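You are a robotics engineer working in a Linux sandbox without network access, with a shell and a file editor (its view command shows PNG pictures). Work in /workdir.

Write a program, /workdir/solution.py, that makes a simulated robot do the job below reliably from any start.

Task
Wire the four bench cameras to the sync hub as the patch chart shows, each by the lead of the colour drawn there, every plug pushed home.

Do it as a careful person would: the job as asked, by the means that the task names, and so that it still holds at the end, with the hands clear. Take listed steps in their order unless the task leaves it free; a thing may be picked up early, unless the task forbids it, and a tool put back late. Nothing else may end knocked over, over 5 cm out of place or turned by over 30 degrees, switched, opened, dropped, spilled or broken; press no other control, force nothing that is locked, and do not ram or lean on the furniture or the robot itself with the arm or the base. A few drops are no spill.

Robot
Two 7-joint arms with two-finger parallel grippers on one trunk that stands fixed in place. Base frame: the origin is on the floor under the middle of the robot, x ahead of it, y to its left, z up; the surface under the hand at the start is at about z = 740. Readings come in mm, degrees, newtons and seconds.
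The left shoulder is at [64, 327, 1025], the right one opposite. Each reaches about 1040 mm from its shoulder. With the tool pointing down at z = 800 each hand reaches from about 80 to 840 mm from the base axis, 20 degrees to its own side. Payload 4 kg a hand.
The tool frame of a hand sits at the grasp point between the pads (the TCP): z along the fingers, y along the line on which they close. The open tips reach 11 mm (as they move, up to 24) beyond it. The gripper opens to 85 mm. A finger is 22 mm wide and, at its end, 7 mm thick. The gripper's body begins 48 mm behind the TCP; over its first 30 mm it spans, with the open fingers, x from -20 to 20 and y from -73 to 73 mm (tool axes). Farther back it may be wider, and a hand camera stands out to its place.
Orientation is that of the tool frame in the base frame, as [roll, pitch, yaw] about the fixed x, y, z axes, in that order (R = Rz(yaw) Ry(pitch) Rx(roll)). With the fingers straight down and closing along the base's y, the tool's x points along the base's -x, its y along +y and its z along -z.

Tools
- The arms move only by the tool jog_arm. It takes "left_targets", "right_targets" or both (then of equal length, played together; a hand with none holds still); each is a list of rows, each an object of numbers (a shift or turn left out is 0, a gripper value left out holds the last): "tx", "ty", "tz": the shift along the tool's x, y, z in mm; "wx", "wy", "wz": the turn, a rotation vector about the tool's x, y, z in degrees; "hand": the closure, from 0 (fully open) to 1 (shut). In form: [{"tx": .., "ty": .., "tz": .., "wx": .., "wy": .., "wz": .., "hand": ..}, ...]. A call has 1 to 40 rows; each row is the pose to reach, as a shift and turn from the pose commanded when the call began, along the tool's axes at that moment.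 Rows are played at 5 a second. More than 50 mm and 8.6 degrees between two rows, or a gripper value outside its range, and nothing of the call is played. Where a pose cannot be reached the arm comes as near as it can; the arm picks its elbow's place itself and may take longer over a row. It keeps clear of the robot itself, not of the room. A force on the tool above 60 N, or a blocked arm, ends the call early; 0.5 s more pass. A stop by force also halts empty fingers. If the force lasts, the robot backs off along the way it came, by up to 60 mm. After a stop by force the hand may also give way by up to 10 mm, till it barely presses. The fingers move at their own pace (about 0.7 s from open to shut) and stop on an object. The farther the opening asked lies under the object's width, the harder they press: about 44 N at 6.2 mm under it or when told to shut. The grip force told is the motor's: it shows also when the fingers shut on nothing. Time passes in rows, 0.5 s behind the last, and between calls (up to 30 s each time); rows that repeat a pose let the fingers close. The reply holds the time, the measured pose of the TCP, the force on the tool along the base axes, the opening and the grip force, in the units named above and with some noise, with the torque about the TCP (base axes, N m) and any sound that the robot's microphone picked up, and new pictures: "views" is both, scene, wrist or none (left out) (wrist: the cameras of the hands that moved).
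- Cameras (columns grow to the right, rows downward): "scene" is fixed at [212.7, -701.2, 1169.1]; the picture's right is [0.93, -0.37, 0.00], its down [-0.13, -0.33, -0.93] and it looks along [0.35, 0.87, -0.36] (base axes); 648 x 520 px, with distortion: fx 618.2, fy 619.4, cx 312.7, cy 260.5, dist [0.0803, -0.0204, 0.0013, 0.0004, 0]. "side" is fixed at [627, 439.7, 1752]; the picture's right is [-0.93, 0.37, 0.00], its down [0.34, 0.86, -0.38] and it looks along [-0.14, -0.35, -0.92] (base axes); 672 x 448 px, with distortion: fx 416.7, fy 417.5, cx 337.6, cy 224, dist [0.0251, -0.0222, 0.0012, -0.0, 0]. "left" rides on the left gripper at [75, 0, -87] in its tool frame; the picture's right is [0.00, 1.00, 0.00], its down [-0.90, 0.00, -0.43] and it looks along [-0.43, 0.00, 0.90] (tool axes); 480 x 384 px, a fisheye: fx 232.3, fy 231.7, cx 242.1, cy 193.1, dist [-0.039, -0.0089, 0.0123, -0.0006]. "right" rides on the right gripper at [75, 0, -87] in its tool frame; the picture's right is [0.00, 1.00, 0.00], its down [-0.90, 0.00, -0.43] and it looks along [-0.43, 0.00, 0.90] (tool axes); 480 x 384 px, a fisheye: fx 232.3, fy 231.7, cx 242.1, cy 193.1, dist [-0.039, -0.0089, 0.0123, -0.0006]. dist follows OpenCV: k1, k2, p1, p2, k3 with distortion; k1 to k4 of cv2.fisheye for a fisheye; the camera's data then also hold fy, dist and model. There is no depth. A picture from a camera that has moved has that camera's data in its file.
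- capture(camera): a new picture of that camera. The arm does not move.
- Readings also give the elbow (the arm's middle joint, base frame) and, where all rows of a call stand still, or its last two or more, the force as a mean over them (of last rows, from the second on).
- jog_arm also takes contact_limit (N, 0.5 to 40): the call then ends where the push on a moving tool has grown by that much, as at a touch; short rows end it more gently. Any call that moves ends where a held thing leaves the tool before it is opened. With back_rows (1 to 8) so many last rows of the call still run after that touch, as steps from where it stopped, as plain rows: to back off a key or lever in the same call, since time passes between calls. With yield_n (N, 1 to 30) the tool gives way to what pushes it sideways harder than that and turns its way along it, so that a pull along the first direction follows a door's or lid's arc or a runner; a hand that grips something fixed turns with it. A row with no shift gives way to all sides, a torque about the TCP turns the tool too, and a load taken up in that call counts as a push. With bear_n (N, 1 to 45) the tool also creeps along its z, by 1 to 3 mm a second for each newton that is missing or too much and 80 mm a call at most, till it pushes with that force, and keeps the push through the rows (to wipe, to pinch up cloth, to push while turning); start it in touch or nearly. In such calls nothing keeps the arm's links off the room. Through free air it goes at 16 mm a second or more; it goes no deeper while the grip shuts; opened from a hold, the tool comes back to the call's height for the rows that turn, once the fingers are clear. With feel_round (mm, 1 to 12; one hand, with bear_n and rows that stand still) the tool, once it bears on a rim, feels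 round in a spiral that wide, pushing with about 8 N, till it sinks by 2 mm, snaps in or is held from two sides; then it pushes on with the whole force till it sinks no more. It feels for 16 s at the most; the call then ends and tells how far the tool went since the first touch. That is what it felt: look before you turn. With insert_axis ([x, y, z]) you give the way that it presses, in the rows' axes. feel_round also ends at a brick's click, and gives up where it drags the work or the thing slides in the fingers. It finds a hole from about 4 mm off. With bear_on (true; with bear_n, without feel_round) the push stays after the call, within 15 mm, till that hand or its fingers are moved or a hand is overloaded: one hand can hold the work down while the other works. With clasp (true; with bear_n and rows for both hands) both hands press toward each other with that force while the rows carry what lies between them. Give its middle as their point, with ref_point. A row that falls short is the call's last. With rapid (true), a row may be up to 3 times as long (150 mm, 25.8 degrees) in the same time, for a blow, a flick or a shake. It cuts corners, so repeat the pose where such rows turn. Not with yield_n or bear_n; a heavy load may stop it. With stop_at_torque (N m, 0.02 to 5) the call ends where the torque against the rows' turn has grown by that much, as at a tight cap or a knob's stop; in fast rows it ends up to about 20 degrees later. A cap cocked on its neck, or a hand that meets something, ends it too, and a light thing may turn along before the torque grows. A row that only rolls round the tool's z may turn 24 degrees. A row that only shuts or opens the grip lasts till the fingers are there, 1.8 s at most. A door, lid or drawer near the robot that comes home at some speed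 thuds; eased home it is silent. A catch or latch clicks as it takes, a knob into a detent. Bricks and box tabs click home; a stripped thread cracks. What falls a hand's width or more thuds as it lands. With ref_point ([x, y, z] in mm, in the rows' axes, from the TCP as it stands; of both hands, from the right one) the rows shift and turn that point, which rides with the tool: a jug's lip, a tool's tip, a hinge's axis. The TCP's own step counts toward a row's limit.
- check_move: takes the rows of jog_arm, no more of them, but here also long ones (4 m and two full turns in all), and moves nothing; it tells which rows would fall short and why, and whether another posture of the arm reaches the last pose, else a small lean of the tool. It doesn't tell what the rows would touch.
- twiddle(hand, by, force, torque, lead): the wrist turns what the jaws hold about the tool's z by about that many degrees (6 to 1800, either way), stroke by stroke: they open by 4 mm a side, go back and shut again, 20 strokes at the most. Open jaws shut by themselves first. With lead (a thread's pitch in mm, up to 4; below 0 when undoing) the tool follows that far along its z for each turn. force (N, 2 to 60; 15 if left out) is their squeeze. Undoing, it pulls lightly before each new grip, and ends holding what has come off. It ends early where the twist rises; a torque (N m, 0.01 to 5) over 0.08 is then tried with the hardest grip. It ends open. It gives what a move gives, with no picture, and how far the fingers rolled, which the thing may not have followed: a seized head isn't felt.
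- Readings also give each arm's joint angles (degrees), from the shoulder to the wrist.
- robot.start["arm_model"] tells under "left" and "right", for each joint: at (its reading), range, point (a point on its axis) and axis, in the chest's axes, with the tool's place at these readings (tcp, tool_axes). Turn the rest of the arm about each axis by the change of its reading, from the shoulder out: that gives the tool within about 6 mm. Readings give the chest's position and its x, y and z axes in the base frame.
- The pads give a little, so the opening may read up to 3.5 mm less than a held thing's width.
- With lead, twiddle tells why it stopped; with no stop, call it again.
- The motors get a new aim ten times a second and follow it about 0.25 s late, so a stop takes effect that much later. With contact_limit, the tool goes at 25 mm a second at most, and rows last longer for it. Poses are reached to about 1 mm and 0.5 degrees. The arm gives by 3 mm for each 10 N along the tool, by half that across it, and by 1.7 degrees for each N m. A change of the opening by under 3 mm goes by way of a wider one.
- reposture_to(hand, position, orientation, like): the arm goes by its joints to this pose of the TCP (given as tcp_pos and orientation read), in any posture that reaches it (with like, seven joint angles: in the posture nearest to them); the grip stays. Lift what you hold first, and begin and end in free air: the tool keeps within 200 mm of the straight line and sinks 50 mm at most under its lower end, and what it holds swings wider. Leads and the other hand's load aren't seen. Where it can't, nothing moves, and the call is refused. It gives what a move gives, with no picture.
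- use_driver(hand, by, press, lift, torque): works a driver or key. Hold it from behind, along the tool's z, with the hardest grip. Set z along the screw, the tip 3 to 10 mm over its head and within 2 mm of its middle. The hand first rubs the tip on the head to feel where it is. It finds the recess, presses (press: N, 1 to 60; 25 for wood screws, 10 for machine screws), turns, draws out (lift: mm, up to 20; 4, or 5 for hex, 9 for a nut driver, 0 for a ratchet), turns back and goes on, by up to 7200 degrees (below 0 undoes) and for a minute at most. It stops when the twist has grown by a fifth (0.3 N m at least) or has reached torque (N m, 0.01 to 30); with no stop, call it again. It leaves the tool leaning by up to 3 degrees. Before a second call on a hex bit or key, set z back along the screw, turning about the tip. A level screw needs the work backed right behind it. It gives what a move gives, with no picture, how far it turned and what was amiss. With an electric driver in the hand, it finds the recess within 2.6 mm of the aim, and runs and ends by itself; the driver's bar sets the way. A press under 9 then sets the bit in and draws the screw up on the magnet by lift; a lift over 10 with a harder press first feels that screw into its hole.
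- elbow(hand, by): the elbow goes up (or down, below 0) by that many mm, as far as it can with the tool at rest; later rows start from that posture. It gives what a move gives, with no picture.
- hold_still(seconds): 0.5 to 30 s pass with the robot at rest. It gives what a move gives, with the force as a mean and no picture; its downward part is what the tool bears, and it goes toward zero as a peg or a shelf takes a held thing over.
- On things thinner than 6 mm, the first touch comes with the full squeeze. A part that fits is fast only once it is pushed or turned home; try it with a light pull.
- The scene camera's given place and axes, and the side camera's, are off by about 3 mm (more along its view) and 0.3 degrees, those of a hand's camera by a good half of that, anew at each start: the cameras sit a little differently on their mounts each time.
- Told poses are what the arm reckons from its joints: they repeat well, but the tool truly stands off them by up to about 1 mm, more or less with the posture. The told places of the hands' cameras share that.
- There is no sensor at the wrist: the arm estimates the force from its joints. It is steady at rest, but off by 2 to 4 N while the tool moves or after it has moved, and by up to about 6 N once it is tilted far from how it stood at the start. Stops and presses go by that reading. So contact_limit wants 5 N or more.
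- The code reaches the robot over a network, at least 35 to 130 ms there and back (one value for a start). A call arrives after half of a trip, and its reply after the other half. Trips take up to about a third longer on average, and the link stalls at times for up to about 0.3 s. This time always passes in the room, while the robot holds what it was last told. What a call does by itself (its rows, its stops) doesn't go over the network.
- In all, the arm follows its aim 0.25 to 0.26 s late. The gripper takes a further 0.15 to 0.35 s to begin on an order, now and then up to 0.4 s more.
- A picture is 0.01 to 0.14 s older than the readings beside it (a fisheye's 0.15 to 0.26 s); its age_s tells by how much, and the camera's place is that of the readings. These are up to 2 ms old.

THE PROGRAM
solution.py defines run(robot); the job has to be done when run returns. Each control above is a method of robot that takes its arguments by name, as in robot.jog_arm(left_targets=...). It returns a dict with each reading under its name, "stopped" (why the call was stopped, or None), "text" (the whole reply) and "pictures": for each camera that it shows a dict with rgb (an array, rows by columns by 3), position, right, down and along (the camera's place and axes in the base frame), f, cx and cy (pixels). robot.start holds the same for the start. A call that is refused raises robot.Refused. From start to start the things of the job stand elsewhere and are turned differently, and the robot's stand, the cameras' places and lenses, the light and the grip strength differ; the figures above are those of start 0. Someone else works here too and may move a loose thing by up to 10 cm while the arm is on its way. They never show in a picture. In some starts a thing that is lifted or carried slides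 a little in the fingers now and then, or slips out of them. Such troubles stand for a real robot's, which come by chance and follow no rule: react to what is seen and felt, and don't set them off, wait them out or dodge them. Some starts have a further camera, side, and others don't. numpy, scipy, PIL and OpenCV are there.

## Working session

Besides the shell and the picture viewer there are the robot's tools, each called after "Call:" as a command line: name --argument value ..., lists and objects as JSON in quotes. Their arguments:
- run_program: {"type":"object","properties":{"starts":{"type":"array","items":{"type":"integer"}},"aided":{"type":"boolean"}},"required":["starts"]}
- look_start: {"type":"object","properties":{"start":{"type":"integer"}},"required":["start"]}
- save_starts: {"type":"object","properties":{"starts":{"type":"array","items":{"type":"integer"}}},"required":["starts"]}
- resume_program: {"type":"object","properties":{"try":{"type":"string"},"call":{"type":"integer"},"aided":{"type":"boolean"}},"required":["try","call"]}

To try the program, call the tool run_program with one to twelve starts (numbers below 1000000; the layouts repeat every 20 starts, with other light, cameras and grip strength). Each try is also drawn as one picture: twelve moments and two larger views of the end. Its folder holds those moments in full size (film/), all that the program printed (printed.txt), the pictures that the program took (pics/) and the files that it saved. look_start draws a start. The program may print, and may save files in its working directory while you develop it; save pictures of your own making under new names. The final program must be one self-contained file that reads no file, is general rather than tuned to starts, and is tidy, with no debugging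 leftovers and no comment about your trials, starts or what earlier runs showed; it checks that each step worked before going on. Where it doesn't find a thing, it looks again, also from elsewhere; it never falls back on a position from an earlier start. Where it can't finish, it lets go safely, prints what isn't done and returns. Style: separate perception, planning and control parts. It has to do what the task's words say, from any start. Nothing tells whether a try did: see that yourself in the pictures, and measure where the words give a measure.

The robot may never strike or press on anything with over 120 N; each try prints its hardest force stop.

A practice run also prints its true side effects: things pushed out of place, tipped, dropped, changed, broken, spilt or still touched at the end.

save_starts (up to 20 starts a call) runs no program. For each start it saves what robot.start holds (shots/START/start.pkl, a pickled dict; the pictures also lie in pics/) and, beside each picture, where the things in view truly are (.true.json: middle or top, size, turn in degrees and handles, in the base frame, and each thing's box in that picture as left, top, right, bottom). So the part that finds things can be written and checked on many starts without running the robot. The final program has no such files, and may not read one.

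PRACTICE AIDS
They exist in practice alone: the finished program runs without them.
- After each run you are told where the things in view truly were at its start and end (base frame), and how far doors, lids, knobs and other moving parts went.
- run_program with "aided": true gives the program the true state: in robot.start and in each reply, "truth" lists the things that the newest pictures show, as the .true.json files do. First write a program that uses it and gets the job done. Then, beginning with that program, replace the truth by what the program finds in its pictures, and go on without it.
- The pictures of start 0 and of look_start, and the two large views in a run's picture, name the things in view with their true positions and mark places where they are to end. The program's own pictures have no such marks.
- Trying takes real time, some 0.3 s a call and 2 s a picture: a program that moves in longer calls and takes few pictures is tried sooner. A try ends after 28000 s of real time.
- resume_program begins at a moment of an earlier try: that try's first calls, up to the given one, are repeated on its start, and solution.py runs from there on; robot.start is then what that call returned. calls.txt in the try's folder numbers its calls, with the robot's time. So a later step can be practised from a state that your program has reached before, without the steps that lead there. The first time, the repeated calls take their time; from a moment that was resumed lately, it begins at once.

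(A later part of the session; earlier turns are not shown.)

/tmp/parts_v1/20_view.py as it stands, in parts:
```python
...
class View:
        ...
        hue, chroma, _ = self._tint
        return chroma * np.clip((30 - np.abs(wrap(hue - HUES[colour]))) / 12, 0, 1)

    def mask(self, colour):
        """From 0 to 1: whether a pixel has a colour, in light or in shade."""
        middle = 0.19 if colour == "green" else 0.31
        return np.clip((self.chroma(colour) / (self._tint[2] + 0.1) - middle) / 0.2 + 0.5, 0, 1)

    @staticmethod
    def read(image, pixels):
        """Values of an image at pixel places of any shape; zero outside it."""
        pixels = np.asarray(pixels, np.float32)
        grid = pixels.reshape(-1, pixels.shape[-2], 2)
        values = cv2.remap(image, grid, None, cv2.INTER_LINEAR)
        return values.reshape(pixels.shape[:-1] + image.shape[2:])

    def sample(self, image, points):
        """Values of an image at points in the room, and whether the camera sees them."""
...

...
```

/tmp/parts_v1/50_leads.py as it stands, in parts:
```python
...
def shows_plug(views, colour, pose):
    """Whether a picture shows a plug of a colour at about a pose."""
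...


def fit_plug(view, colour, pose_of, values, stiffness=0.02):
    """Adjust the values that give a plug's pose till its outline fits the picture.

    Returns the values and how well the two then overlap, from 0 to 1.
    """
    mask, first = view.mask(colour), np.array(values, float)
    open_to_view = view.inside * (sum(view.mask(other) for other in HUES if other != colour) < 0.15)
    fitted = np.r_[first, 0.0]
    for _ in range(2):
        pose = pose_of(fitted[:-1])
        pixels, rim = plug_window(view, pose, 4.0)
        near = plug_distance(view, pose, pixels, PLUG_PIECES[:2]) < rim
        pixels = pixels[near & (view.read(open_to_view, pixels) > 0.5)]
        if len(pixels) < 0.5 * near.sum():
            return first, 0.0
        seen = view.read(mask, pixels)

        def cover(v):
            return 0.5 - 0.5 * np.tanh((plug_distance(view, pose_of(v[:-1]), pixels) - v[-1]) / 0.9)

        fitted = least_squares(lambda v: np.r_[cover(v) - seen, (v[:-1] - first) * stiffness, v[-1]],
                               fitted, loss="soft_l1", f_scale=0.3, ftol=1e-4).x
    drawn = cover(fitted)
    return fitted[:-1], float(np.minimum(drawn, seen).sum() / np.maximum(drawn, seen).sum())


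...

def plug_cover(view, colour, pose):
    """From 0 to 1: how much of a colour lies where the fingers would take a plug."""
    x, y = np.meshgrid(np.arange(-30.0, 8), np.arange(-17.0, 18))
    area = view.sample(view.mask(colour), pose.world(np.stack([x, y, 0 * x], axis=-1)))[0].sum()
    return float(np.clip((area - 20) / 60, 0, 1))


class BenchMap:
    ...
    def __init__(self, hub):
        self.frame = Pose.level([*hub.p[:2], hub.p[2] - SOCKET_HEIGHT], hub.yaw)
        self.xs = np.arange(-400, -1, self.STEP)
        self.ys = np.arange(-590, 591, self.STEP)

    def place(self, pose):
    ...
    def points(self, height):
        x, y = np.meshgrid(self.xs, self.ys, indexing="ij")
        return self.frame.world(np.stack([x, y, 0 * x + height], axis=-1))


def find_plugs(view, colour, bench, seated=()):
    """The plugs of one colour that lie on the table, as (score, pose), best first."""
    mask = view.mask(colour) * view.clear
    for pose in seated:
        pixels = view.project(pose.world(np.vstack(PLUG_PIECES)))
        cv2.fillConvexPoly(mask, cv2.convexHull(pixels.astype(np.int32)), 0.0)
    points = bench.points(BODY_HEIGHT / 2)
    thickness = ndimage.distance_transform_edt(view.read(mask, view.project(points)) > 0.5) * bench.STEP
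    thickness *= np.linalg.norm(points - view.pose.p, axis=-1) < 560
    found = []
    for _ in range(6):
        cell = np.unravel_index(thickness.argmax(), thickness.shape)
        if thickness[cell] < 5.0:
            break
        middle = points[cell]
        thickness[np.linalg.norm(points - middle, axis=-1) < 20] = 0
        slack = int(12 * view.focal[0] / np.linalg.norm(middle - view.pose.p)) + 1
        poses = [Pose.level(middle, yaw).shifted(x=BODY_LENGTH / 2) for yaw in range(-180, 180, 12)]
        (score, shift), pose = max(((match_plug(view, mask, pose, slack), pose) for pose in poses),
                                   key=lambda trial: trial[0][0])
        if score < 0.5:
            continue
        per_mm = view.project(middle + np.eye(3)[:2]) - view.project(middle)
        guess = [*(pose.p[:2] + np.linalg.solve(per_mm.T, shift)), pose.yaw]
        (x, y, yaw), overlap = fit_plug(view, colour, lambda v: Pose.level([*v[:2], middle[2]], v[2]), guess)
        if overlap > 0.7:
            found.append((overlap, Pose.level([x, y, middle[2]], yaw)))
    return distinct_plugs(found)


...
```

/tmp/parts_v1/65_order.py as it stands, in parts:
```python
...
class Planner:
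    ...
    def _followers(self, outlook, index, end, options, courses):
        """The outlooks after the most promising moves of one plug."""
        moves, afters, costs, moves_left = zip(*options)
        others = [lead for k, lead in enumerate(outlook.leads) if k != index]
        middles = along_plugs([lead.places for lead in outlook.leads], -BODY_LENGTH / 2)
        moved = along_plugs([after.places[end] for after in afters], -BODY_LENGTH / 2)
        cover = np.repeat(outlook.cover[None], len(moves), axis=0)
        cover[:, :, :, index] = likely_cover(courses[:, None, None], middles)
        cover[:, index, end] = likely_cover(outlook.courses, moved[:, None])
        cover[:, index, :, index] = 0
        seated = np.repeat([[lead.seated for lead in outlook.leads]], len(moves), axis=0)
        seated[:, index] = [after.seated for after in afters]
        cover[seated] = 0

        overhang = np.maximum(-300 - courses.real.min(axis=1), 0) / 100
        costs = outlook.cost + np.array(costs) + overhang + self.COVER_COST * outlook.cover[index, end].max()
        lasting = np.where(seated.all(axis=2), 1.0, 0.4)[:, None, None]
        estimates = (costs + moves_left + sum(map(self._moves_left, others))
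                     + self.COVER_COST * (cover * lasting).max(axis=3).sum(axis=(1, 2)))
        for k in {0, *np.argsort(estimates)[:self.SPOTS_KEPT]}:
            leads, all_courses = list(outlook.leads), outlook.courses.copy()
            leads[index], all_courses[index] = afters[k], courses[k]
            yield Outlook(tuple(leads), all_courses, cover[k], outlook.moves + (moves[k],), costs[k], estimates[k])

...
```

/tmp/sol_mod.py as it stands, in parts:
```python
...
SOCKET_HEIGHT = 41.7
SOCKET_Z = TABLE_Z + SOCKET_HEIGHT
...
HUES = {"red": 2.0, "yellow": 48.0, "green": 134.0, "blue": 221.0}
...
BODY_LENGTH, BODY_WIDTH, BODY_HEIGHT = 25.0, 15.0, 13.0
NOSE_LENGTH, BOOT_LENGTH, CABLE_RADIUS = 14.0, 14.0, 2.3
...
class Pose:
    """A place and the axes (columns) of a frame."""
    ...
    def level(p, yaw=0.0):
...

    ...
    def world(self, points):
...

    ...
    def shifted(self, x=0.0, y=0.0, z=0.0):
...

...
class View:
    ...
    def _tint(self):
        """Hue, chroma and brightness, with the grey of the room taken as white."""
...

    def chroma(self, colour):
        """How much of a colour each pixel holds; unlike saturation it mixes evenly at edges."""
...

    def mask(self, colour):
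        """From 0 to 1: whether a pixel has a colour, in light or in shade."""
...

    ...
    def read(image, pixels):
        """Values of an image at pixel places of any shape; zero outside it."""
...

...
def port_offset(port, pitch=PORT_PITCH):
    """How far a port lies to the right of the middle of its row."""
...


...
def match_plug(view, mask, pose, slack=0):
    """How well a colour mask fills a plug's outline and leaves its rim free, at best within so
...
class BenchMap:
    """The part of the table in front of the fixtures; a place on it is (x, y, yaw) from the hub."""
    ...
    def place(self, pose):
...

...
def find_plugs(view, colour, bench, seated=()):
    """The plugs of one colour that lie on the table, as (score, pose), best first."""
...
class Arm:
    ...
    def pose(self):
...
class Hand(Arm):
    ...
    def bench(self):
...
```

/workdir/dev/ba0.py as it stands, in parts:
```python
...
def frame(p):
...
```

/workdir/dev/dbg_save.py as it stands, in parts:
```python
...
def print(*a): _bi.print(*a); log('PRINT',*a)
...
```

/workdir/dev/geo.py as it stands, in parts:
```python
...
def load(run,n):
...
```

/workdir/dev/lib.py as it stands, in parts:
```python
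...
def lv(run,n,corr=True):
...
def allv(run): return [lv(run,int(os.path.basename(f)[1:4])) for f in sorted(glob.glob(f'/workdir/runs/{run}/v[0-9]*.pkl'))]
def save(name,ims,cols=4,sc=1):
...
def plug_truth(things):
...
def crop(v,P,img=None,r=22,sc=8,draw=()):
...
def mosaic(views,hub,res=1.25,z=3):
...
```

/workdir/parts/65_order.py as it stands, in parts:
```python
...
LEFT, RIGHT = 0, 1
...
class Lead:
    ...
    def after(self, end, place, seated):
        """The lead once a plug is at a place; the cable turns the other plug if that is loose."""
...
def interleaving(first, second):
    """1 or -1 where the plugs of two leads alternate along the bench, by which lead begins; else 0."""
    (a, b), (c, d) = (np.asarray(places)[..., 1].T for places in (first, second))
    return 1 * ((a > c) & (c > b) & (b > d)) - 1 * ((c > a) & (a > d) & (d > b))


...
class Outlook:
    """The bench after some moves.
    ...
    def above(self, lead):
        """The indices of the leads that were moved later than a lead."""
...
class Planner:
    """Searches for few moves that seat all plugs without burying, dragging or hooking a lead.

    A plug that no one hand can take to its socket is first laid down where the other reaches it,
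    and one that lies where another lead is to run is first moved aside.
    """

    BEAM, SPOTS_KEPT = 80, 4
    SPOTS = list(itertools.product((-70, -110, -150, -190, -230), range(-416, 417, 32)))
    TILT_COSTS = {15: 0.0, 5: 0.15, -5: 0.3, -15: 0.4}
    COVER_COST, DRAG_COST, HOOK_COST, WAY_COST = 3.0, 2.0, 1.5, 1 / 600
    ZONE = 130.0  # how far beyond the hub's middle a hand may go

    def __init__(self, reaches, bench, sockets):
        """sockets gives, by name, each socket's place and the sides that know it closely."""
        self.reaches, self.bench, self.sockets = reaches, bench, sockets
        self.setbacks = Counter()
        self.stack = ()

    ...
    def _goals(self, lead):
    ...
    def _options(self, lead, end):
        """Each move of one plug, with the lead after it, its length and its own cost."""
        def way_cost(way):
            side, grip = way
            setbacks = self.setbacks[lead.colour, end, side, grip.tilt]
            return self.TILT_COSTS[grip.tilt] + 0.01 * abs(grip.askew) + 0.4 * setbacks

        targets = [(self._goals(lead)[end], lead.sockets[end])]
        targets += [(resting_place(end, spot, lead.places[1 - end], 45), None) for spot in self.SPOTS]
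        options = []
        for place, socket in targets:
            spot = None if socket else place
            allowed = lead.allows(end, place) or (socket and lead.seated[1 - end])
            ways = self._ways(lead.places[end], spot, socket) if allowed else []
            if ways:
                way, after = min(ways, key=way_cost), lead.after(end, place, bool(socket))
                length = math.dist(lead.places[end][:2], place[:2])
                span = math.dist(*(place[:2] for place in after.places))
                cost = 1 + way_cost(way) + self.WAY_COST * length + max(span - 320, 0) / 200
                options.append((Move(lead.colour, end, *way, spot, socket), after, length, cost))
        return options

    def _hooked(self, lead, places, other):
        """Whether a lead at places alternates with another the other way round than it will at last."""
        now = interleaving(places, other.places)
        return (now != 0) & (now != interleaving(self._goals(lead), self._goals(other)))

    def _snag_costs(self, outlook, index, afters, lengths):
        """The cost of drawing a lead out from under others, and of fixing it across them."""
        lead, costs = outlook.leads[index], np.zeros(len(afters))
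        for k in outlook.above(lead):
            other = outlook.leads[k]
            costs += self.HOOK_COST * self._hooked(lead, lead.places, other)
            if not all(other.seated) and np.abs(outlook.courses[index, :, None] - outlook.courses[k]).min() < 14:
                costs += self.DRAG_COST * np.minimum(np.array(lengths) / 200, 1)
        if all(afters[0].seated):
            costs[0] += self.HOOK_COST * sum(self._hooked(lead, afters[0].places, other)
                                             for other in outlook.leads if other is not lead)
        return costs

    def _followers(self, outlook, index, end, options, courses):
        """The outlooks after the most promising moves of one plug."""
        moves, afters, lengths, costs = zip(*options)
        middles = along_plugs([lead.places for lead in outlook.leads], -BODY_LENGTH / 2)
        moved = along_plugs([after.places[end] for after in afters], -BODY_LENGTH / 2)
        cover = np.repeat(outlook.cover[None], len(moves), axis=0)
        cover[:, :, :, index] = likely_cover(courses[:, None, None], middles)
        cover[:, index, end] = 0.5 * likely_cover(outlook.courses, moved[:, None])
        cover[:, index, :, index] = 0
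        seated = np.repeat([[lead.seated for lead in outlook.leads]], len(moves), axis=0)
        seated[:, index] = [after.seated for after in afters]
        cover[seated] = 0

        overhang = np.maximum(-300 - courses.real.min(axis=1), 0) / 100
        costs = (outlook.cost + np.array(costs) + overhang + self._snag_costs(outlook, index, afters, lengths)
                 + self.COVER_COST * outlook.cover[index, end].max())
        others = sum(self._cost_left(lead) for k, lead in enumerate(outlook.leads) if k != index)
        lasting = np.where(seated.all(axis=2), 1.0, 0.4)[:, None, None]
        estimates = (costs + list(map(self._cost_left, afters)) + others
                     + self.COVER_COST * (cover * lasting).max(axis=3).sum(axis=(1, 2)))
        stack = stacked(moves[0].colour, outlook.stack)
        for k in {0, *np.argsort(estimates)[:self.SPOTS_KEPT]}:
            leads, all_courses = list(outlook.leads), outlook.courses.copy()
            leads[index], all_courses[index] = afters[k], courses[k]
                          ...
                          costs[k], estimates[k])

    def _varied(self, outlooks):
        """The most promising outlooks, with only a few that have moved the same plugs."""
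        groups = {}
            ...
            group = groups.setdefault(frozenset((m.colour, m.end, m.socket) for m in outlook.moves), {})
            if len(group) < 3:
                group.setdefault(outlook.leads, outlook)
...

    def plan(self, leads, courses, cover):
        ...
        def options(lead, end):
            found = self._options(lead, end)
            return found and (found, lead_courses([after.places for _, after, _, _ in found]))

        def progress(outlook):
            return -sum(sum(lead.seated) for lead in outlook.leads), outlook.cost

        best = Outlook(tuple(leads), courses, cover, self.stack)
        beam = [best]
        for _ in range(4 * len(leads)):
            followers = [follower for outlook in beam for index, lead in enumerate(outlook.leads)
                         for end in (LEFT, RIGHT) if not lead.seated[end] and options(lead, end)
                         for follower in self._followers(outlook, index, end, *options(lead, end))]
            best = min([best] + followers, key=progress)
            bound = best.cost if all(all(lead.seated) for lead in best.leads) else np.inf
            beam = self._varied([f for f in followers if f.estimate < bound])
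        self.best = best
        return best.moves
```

```bash
cd /workdir && python3 - <<'E'
p='parts/65_order.py'; s=open(p).read()
i=s.index('        def progress(outlook):')
s=s[:i]+'''        best = Outlook(tuple(leads), courses, cover, self.stack)
        beam = [best]
        while beam:
            one_more_seated = []
            for _ in range(1 + self.MOST_LAID_DOWN):
                followers = [follower for outlook in beam for index, lead in enumerate(outlook.leads)
                             for end in (LEFT, RIGHT) if not lead.seated[end] and options(lead, end)
                             for follower in self._followers(outlook, index, end, *options(lead, end))]
                one_more_seated += [f for f in followers if f.moves[-1].socket]
                beam = self._varied([f for f in followers if f.moves[-1].spot])
            beam = self._varied(one_more_seated)
            best = beam[0] if beam else best
        self.best = best
        return best.moves
'''
s=s.replace("BEAM, SPOTS_KEPT = 80, 4","BEAM, SPOTS_KEPT = 60, 3\n    MOST_LAID_DOWN = 3  # moves in a row that seat no plug")
s=s.replace("COVER_COST, DRAG_COST, HOOK_COST, WAY_COST = 3.0, 2.0, 1.5, 1 / 600","COVER_COST, DRAG_COST, HOOK_COST, SWEEP_COST, WAY_COST = 3.0, 1.5, 1.5, 0.3, 1 / 600")
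s=s.replace("cover[:, index, end] = 0.5 * likely_cover","cover[:, index, end] = likely_cover")
a=s.index('    def _snag_costs'); b=s.index('    def _followers')
s=s[:a]+'''    def _snag_costs(self, outlook, index, end, afters):
        """The cost of sweeping a lead over loose plugs, drawing it from under others and hooking them."""
        lead, others = outlook.leads[index], outlook.leads[:index] + outlook.leads[index + 1:]
        loose = np.array([place[1] for other in others for place, seated in zip(other.places, other.seated)
                          if not seated])
        goals = np.array([after.places[end][1] for after in afters])[:, None]
        costs = self.SWEEP_COST * ((loose > lead.places[end][1]) != (loose > goals)).sum(axis=1)
        for k in outlook.above(lead):
            other = outlook.leads[k]
            touching = np.abs(outlook.courses[index, :, None] - outlook.courses[k]).min() < 14
            costs += self.DRAG_COST * (touching and not all(other.seated))
            costs += self.HOOK_COST * self._hooked(lead, other)
        if all(afters[0].seated):
            costs[0] += self.HOOK_COST * sum(self._hooked(afters[0], other) for other in others)
        return costs

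'''+s[b:]
s=s.replace('''    def _hooked(self, lead, places, other):
        """Whether a lead at places alternates with another the other way round than it will at last."""
        now = interleaving(places, other.places)
        return (now != 0) & (now != interleaving(self._goals(lead), self._goals(other)))
''','''    def _hooked(self, lead, other):
        """Whether two leads' plugs alternate the other way round than they will at last."""
        return interleaving(lead.places, other.places) not in (0, interleaving(self._goals(lead), self._goals(other)))
''')
s=s.replace('''    (a, b), (c, d) = (np.asarray(places)[..., 1].T for places in (first, second))
    return 1 * ((a > c) & (c > b) & (b > d)) - 1 * ((c > a) & (a > d) & (d > b))
''','''    a, b, c, d = (place[1] for place in (*first, *second))
    return (a > c > b > d) - (c > a > d > b)
''')
s=s.replace("moves, afters, lengths, costs = zip(*options)","moves, afters, costs = zip(*options)").replace("self._snag_costs(outlook, index, afters, lengths)","self._snag_costs(outlook, index, end, afters)")
s=s.replace("after, length, cost))","after, cost))").replace("for _, after, _, _ in found","for _, after, _ in found").replace("with the lead after it, its length and its own cost","with the lead after it and its own cost")
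s=s.replace("if len(group) < 3:","if len(group) < 2:")
open(p,'w').write(s)
E
cd dev && python3 t14.py
```

```text
0 [659.  78.] 4.5s 18.3 yRl>3 yLl>(-110,128,45) gRl>(-150,0,-45) gLl>2 gRr>C yLl>A bLl>4 rLr>(-230,64,45) rRr>5 rLl>B bRr>D
1 [560.  78.] 4.3s 19.3 yRl>3 bLl>4 gLl>(-110,352,45) rLr>(-150,96,45) rRr>5 rLl>B bRr>D gRl>(-230,0,-45) yLl>A gLl>2 gRr>C
2 [608. -21.] 4.7s 18.7 yRl>3 gRl>(-150,0,-45) gLl>2 gRr>C yLl>A rRr(5,0)>(-110,-256,45) bLl>4 rLr(15,-10)>(-70,128,45) rRr>5 rLl>B bRr>D
3 [560. -20.] 4.4s 19.4 yRl>3 gRl>(-230,0,-45) gLl>(-70,128,-45) yLl>A rLr>(-150,0,45) gLl>2 rRr>5 rLl>B bRr>D bLl>4 gRr>C
4 [510.  79.] 4.4s 19.6 bLl>4 rLr>(-150,0,45) bRr>D rRr>5 gRl>(-230,-64,-45) yRl>3 gLl(5,0)>2 yLl>A rLl>B gRr>C
5 [510. -71.] 4.0s 24.2 yLl>A yRl>(-70,64,-30) bLl>4 rLr(5,0)>(-190,0,45) rRr(5,0)>5 rLl>B bRr>D yRl>3 gRl>(-230,0,-45) gLl>2 gRr>C
6 [559. -20.] 4.4s 19.5 yRl>(-150,64,-45) bLl>4 rLr>(-230,0,45) bRr>D rRr(15,-10)>5 yRl>3 gRl>(-150,0,-45) gLl>2 gRr>C yLl>A rLl>B
7 [560. -25.] 4.2s 21.7 rLr>(-70,-256,0) yRl>3 bRr>D yLl>A gRl>(-110,-32,-30) gLl>2 gRr>C bLl>4 rRr>(-110,-352,-30) rLr>(-230,0,45) rRr>5 rLl>B
8 [608. -22.] 4.7s 23.4 rLr(15,-10)>(-70,-224,15) yRl>3 yLl>(-70,192,15) bLl>4 bRr>D gRl>(-70,-96,-45) gLl>2 gRr>C yLl>A rLr>(-70,-96,30) rRr>(-230,-128,-45) rLl(15,10)>B rRl>5
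9 [707.  28.] 4.8s 20.8 bRr>D yRl>3 gRl>(-230,0,-45) gLl>(-70,192,-30) yLl>A gLl>2 bLl>4 rLr>(-150,0,30) rRr>5 rLl>B gRr>C
10 [657.  28.] 5.1s 21.2 bLl>4 yRl>3 gRl>(-70,-64,-45) gLl>2 gRr>C yLl>A rLr>(-70,-96,15) rRr>(-230,-128,-45) rLl(15,20)>B rRl>5 bRr>D
11 [706.  28.] 4.7s 18.9 yRl>3 bLl>4 rLr>(-110,64,45) rRr>5 rLl>B bRr>D gRl>(-70,64,0) gLl>(-230,128,45) gRr(15,-20)>C gLl>2 yLl>A
12 [659.  28.] 5.3s 20.0 yRl>3 yLl>(-70,192,15) bLl>4 rLr>(-70,96,45) rRr>5 rLl>B bRr>D gRl>(-190,-64,-45) gLl>2 gRr>C yLl>A
13 [658.  78.] 5.5s 20.2 bRr>D yRl>3 yLl>(-110,128,45) bLl>4 gRl>(-70,-96,-45) gLl>2 rLr>(-150,32,45) rRr>5 rLl>B gRr>C yLl>A
14 [508. -72.] 4.3s 18.1 bLl>4 yRl>3 gRl>(-110,-64,-45) gLl>2 gRr>C yLl>A rLr(5,0)>(-230,64,45) rRr>5 rLl>B bRr>D
15 [558. -21.] 4.5s 20.0 bLl>4 yRl>3 yLl>(-70,224,30) rLr>(-70,96,45) rRr>5 rLl>B bRr>D gRl>(-230,-32,-45) yLl>A gLl>2 gRr>C
16 [ 507. -121.] 5.6s 17.9 bLl>4 rLr(5,0)>(-190,0,45) rRr>(-70,-128,45) bRr>D rRr>5 rLl>B yRl>3 gRl>(-230,-64,-45) gLl>2 gRr>C yLl>A
17 [610. -71.] 4.2s 24.3 gRl>(-70,256,-15) bLl>4 bRl>(-70,-128,-30) rLr>(-190,0,45) yLl>A rRr>5 rLl>B bRr>D yRl>3 gLl>(-110,352,30) gRl>(-230,0,-45) gLl>2 gRr>C
18 [708.  27.] 5.4s 19.1 yRl>(-70,64,45) yLl>A bRl>(-70,-128,0) bLl>4 yRl>3 rLr>(-70,96,45) rRr>5 gRl>(-150,-32,-45) gLl>2 gRr>C rLl>B bRr>D
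19 [658. -70.] 4.0s 24.6 bLl>4 rLr>(-70,64,30) rRr>5 yLl>A rLl>B bRr>D yRl>3 gRl>(-70,96,-30) gLl>(-230,128,45) gRr(15,-20)>C gLl>2
```

```bash
cd /workdir/dev && cat > t21.py <<'E'
from lib import *
run='010_start16'
cal=pickle.load(open(f'../runs/{run}/cal.pkl','rb')); B=BenchMap(Pose(*cal['right'][1]['hub']))
ims=[]
for n in (73,74,77,80):
    v=lv(run,n)
    T=[p for c,p,t in plug_truth(v.truth) if c=='red' and p.p[2]<770][0]
    F=find_plugs(v,'red',B)
    print(n,'truth',T.p,round(T.yaw,1),[(round(s,2),p.p.round(1),round(p.yaw,1)) for s,p in F])
    m=v.mask('red')*v.clear
    T0=Pose.level([*T.p[:2],746.5],T.yaw); Tf=Pose.level(T0.world([-25,0,0]),T.yaw+180)
    print('   match',match_plug(v,m,T0,8),match_plug(v,m,Tf,8))
    r=22 if n==73 else 44
    ims+=[crop(v,T.world([-15,0,0]),r=r,sc=352//r//2*1,draw=[(T,(255,255,255))]+[(p,(0,255,255)) for _,p in F]),crop(v,T.world([-15,0,0]),img=m*255,r=r,sc=352//r//2)]
save('a',ims,4)
E
python3 t21.py
```

```text
73 truth [ 355.44 -303.49  747.  ] -88.0 [(0.79, array([ 356.5, -299.8,  748.2]), -86.2)]
   match (0.6887284517288208, array([3., 1.])) (0.623870313167572, array([3., 1.]))
74 truth [ 355.44 -303.49  747.  ] -88.0 [(0.85, array([ 354.1, -302.3,  748.2]), -88.7)]
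   match (0.7114205956459045, array([-1.,  0.])) (0.5839639902114868, array([-2.,  0.]))
77 truth [ 353.4  -312.23  750.  ] -102.0 [(0.81, array([ 357.2, -285.5,  748.2]), 79.9)]
   match (0.79286128282547, array([-2.,  2.])) (0.787977933883667, array([-2., -1.]))
80 truth [ 353.4  -312.23  750.  ] -102.0 [(0.83, array([ 357.1, -286.2,  748.2]), 81.4)]
   match (0.7737501859664917, array([-2.,  3.])) (0.8004955053329468, array([-1.,  0.]))
```

View /workdir/view/a.png

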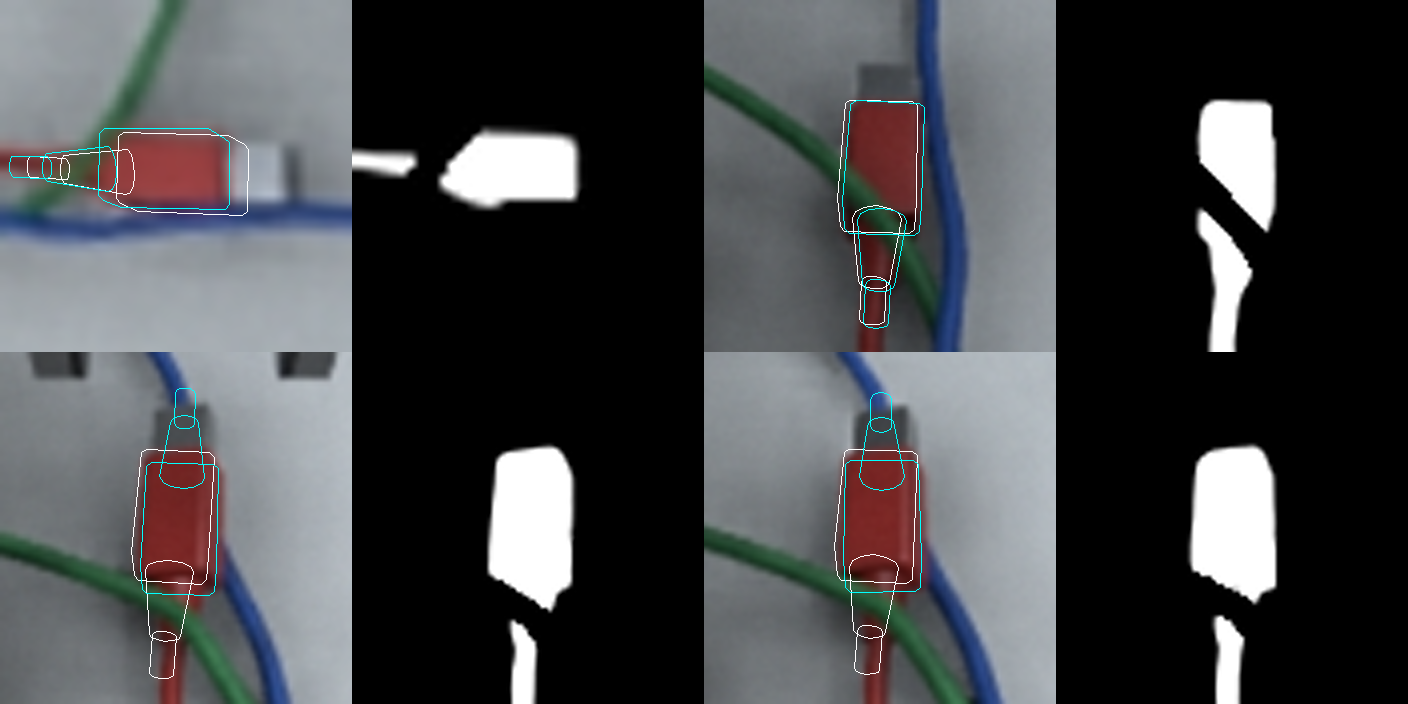

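```bash
cd /workdir && python3 - <<'E'
def sub(p,*pairs):
    s=open(p).read()
    for a,b in pairs:
        assert s.count(a)==1,(p,a,s.count(a))
        s=s.replace(a,b)
    open(p,'w').write(s)

sub('parts/20_view.py',('''    @staticmethod
    def read(''','''    def other_leads(self, colour):
        return sum(self.mask(other) for other in HUES if other != colour)

    @staticmethod
    def read('''))
sub('parts/50_leads.py',
("(sum(view.mask(other) for other in HUES if other != colour) < 0.15)","(view.other_leads(colour) < 0.15)"),
('''def plug_cover(view, colour, pose):
    """From 0 to 1: how much of a colour lies where the fingers would take a plug."""
    x, y = np.meshgrid(np.arange(-30.0, 8), np.arange(-17.0, 18))
    area = view.sample(view.mask(colour), pose.world(np.stack([x, y, 0 * x], axis=-1)))[0].sum()
    return float(np.clip((area - 20) / 60, 0, 1))
''','''def along_strip(view, mask, pose, xs, half_width, height=0.0):
    """For places along a plug's axis, how many mm of a mask show within so far to its sides."""
    x, y = np.meshgrid(xs, np.arange(-half_width, half_width + 1))
    return view.sample(mask, pose.world(np.stack([x, y, 0 * x + height], axis=-1)))[0].sum(axis=0)


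def plug_cover(view, colour, pose):
    """From 0 to 1: how much of a colour lies where the fingers would take a plug."""
    area = along_strip(view, view.mask(colour), pose, np.arange(-36, 12), 17).sum()
    return float(np.clip((area - 20) / 80, 0, 1))


def leads_across(view, colour, pose, half_width):
    """The places along a plug's body and nose where another lead shows so near to its axis."""
    xs = np.arange(-BODY_LENGTH - 1, NOSE_LENGTH)
    return xs[along_strip(view, view.other_leads(colour), pose, xs, half_width, BODY_HEIGHT / 2 + CABLE_RADIUS) > 1.5]
'''),
('''        self.xs = np.arange(-400, -1, self.STEP)
        self.ys = np.arange(-590, 591, self.STEP)
''','''        self.cells = np.arange(-400, -1, self.STEP)[:, None] + 1j * np.arange(-590, 591, self.STEP)
'''),
('''        x, y = np.meshgrid(self.xs, self.ys, indexing="ij")
        return self.frame.world(np.stack([x, y, 0 * x + height], axis=-1))
''','''        return self.frame.world(np.stack(np.broadcast_arrays(self.cells.real, self.cells.imag, height), axis=-1))


def trace_lead(views, colour, bench, seated, count):
    """So many points on the bench, as x + iy, spread over a lead; it hangs down from its seated plugs."""
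    from_sockets = [np.abs(bench.cells - complex(*bench.place(pose)[:2])) for pose in seated]
    nearest = np.min(from_sockets + [np.full(bench.cells.shape, np.inf)], axis=0)
    points = bench.points(np.interp(nearest, [55, 175], [SOCKET_HEIGHT, CABLE_RADIUS]))
    amounts, seen = np.array([view.sample(view.mask(colour), points) for view in views]).swapaxes(0, 1)
    best = np.argmax(seen / [np.linalg.norm(points - view.pose.p, axis=-1) for view in views], axis=0)
    cells = bench.cells[np.choose(best, amounts * seen) > 0.5]
    chosen, distances = [], np.full(len(cells), np.inf)
    for _ in range(count):
        chosen.append(cells[distances.argmax()])
        distances = np.minimum(distances, np.abs(cells - chosen[-1]))
    return np.array(chosen)
'''),
('''        poses = [Pose.level(middle, yaw).shifted(x=BODY_LENGTH / 2) for yaw in range(-180, 180, 12)]
        (score, shift), pose = max(((match_plug(view, mask, pose, slack), pose) for pose in poses),
                                   key=lambda trial: trial[0][0])
''','''        poses = [Pose.level(middle, yaw).shifted(x=BODY_LENGTH / 2) for yaw in range(-180, 180, 12)]
        (score, shift), pose = max(((match_plug(view, mask, pose, slack), pose) for pose in poses),
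                                   key=lambda trial: trial[0][0] + 0.3 * cable_behind(trial[1]))
'''),
('''    found = []
    for _ in range(6):
''','''
    def cable_behind(pose):
        return np.minimum(along_strip(view, mask, pose, np.arange(-60, -32), 12, -3.0) / 2, 1).mean()

    found = []
    for _ in range(6):
'''))
E
cd dev && python3 t21.py | grep truth; cat > t22.py <<'E'
from lib import *
import sys
ims=[]
for run,ns in (('010_start0',(14,24,36,46,58,64)),('010_start16',(14,30,42,50,60,72))):
  cal=pickle.load(open(f'../runs/{run}/cal.pkl','rb')); hub=Pose(*cal['left'][1]['hub']);B=BenchMap(hub)
  S={**{k:Pose(*p) for s in cal for k,p in cal[s][1].items()},**{str(k):hub.shifted(y=-port_offset(k)) for k in range(1,7)}}
  W={'yellow':('A','3'),'red':('B','5'),'green':('2','C'),'blue':('4','D')}
  for n in ns:
    V=[lv(run,n),lv(run,n+1)]
    im=mosaic(V,hub.p,1.7); t=time.time()
    for c in HUES:
        se=[S[k] for k in W[c] if shows_plug(V,c,S[k])]
        for z in trace_lead(V,c,B,se,32):
            cv2.circle(im,(int((500-z.imag)/1.7),int((30-z.real)/1.7)),2,dict(red=(120,0,0),green=(0,90,0),blue=(0,0,120),yellow=(140,110,0))[c],-1)
    ims.append(im)
print(time.time()-t)
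save('a',ims,3)
E
python3 t22.py
```

```text
73 truth [ 355.44 -303.49  747.  ] -88.0 [(0.79, array([ 356.5, -299.8,  748.2]), -86.2)]
74 truth [ 355.44 -303.49  747.  ] -88.0 [(0.85, array([ 354.1, -302.3,  748.2]), -88.7)]
77 truth [ 353.4  -312.23  750.  ] -102.0 [(0.89, array([ 352.5, -312.4,  748.2]), -99.6)]
80 truth [ 353.4  -312.23  750.  ] -102.0 [(0.88, array([ 352.9, -312.6,  748.2]), -99.3)]
0.20017385482788086
```

View /workdir/view/a.png

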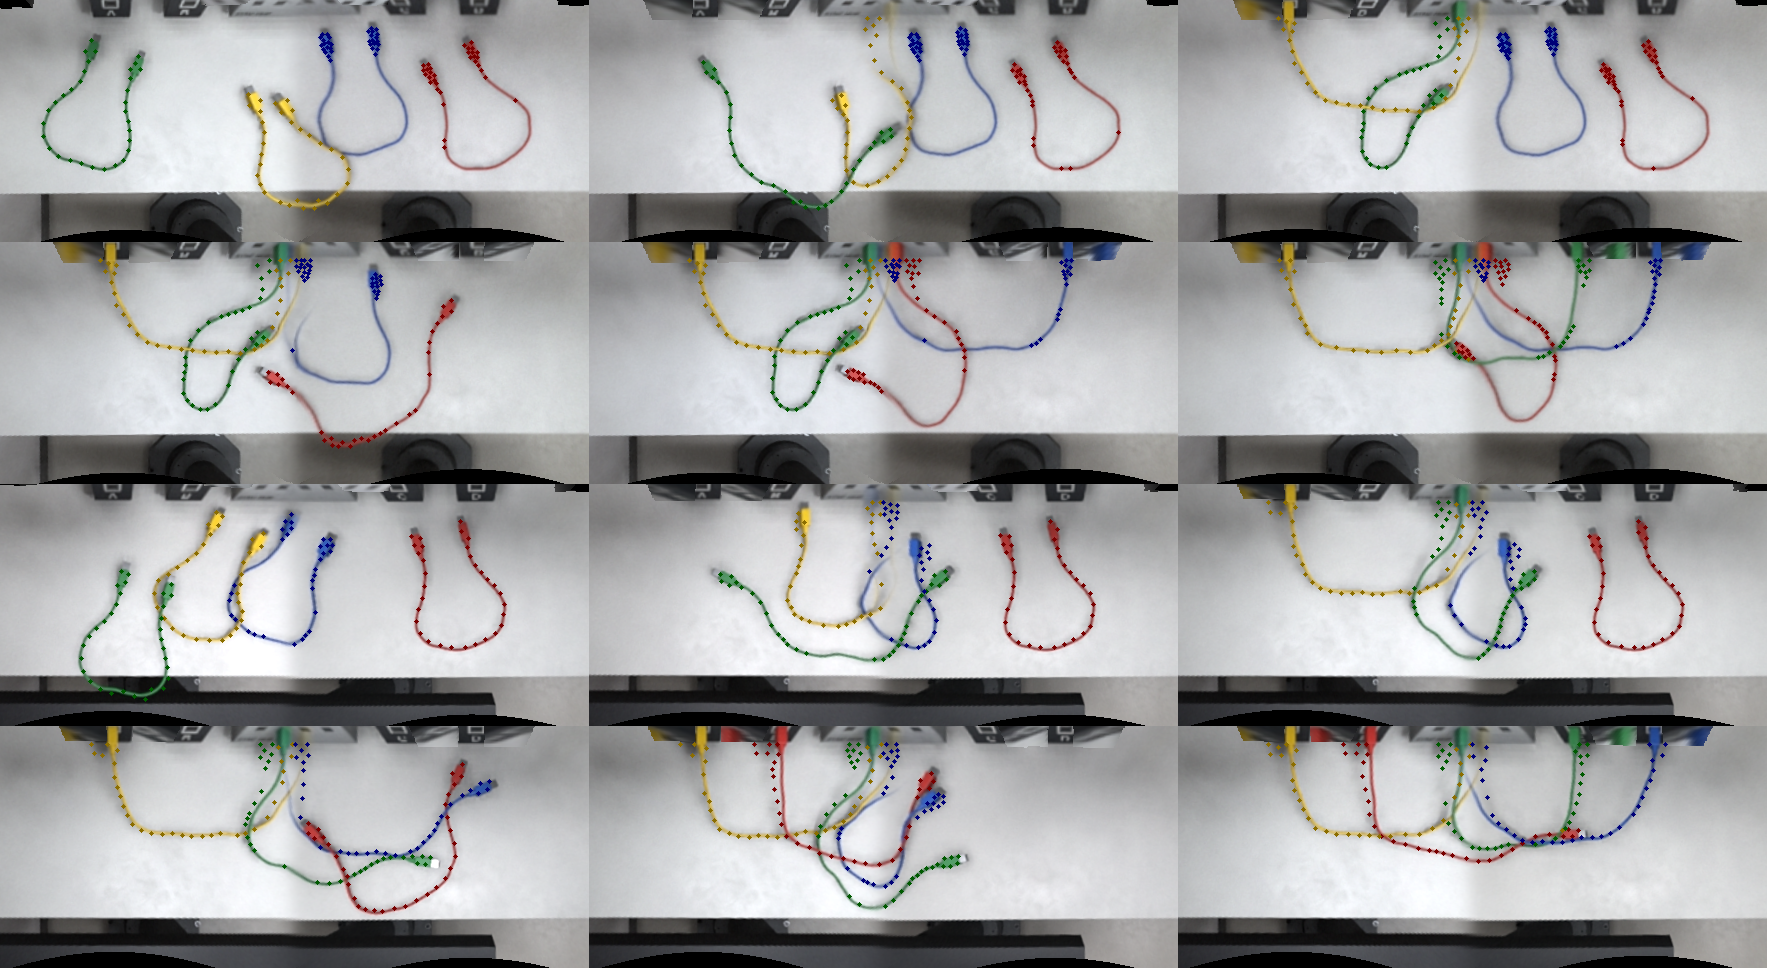

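```bash
cd /workdir/dev && cat > t23.py <<'E'
from lib import *
H=pickle.load(open('hubs.pkl','rb'))
ims=[]
for s in range(20):
    run=[r for r in (f'007_start{s}',f'006_start{s}') if os.path.exists('../runs/'+r)][0]
    V=[v for v in allv(run) if v.pose.p[2]>1090 and v.pose.R[2,2]<-.85]
    if not V: print(s,'none'); continue
    V=V[-2:]
    hub=Pose.level([*H[s],SOCKET_Z]);B=BenchMap(hub)
    im=np.zeros(B.cells.shape+(3,)); pts=B.points(2.3)
    best=np.argmax([1/np.linalg.norm(pts-v.pose.p,axis=-1) for v in V],axis=0)
    for c,col in dict(red=(1,0,0),green=(0,1,0),blue=(.2,.3,1),yellow=(1,1,0)).items():
        a=np.choose(best,[np.prod(v.sample(v.chroma(c)/(v._tint[2]+.1),pts),axis=0) for v in V])
        a=a-cv2.medianBlur(np.clip(a*255,0,255).astype(np.uint8),21)/255
        im+=(a>0.08)[...,None]*np.array(col)*255
    ims.append(np.ascontiguousarray(im[::-1,::-1]))
save('a',ims,3)
E
python3 t23.py
```

```text
0 none
1 none
2 none
3 none
5 none
6 none
8 none
9 none
```

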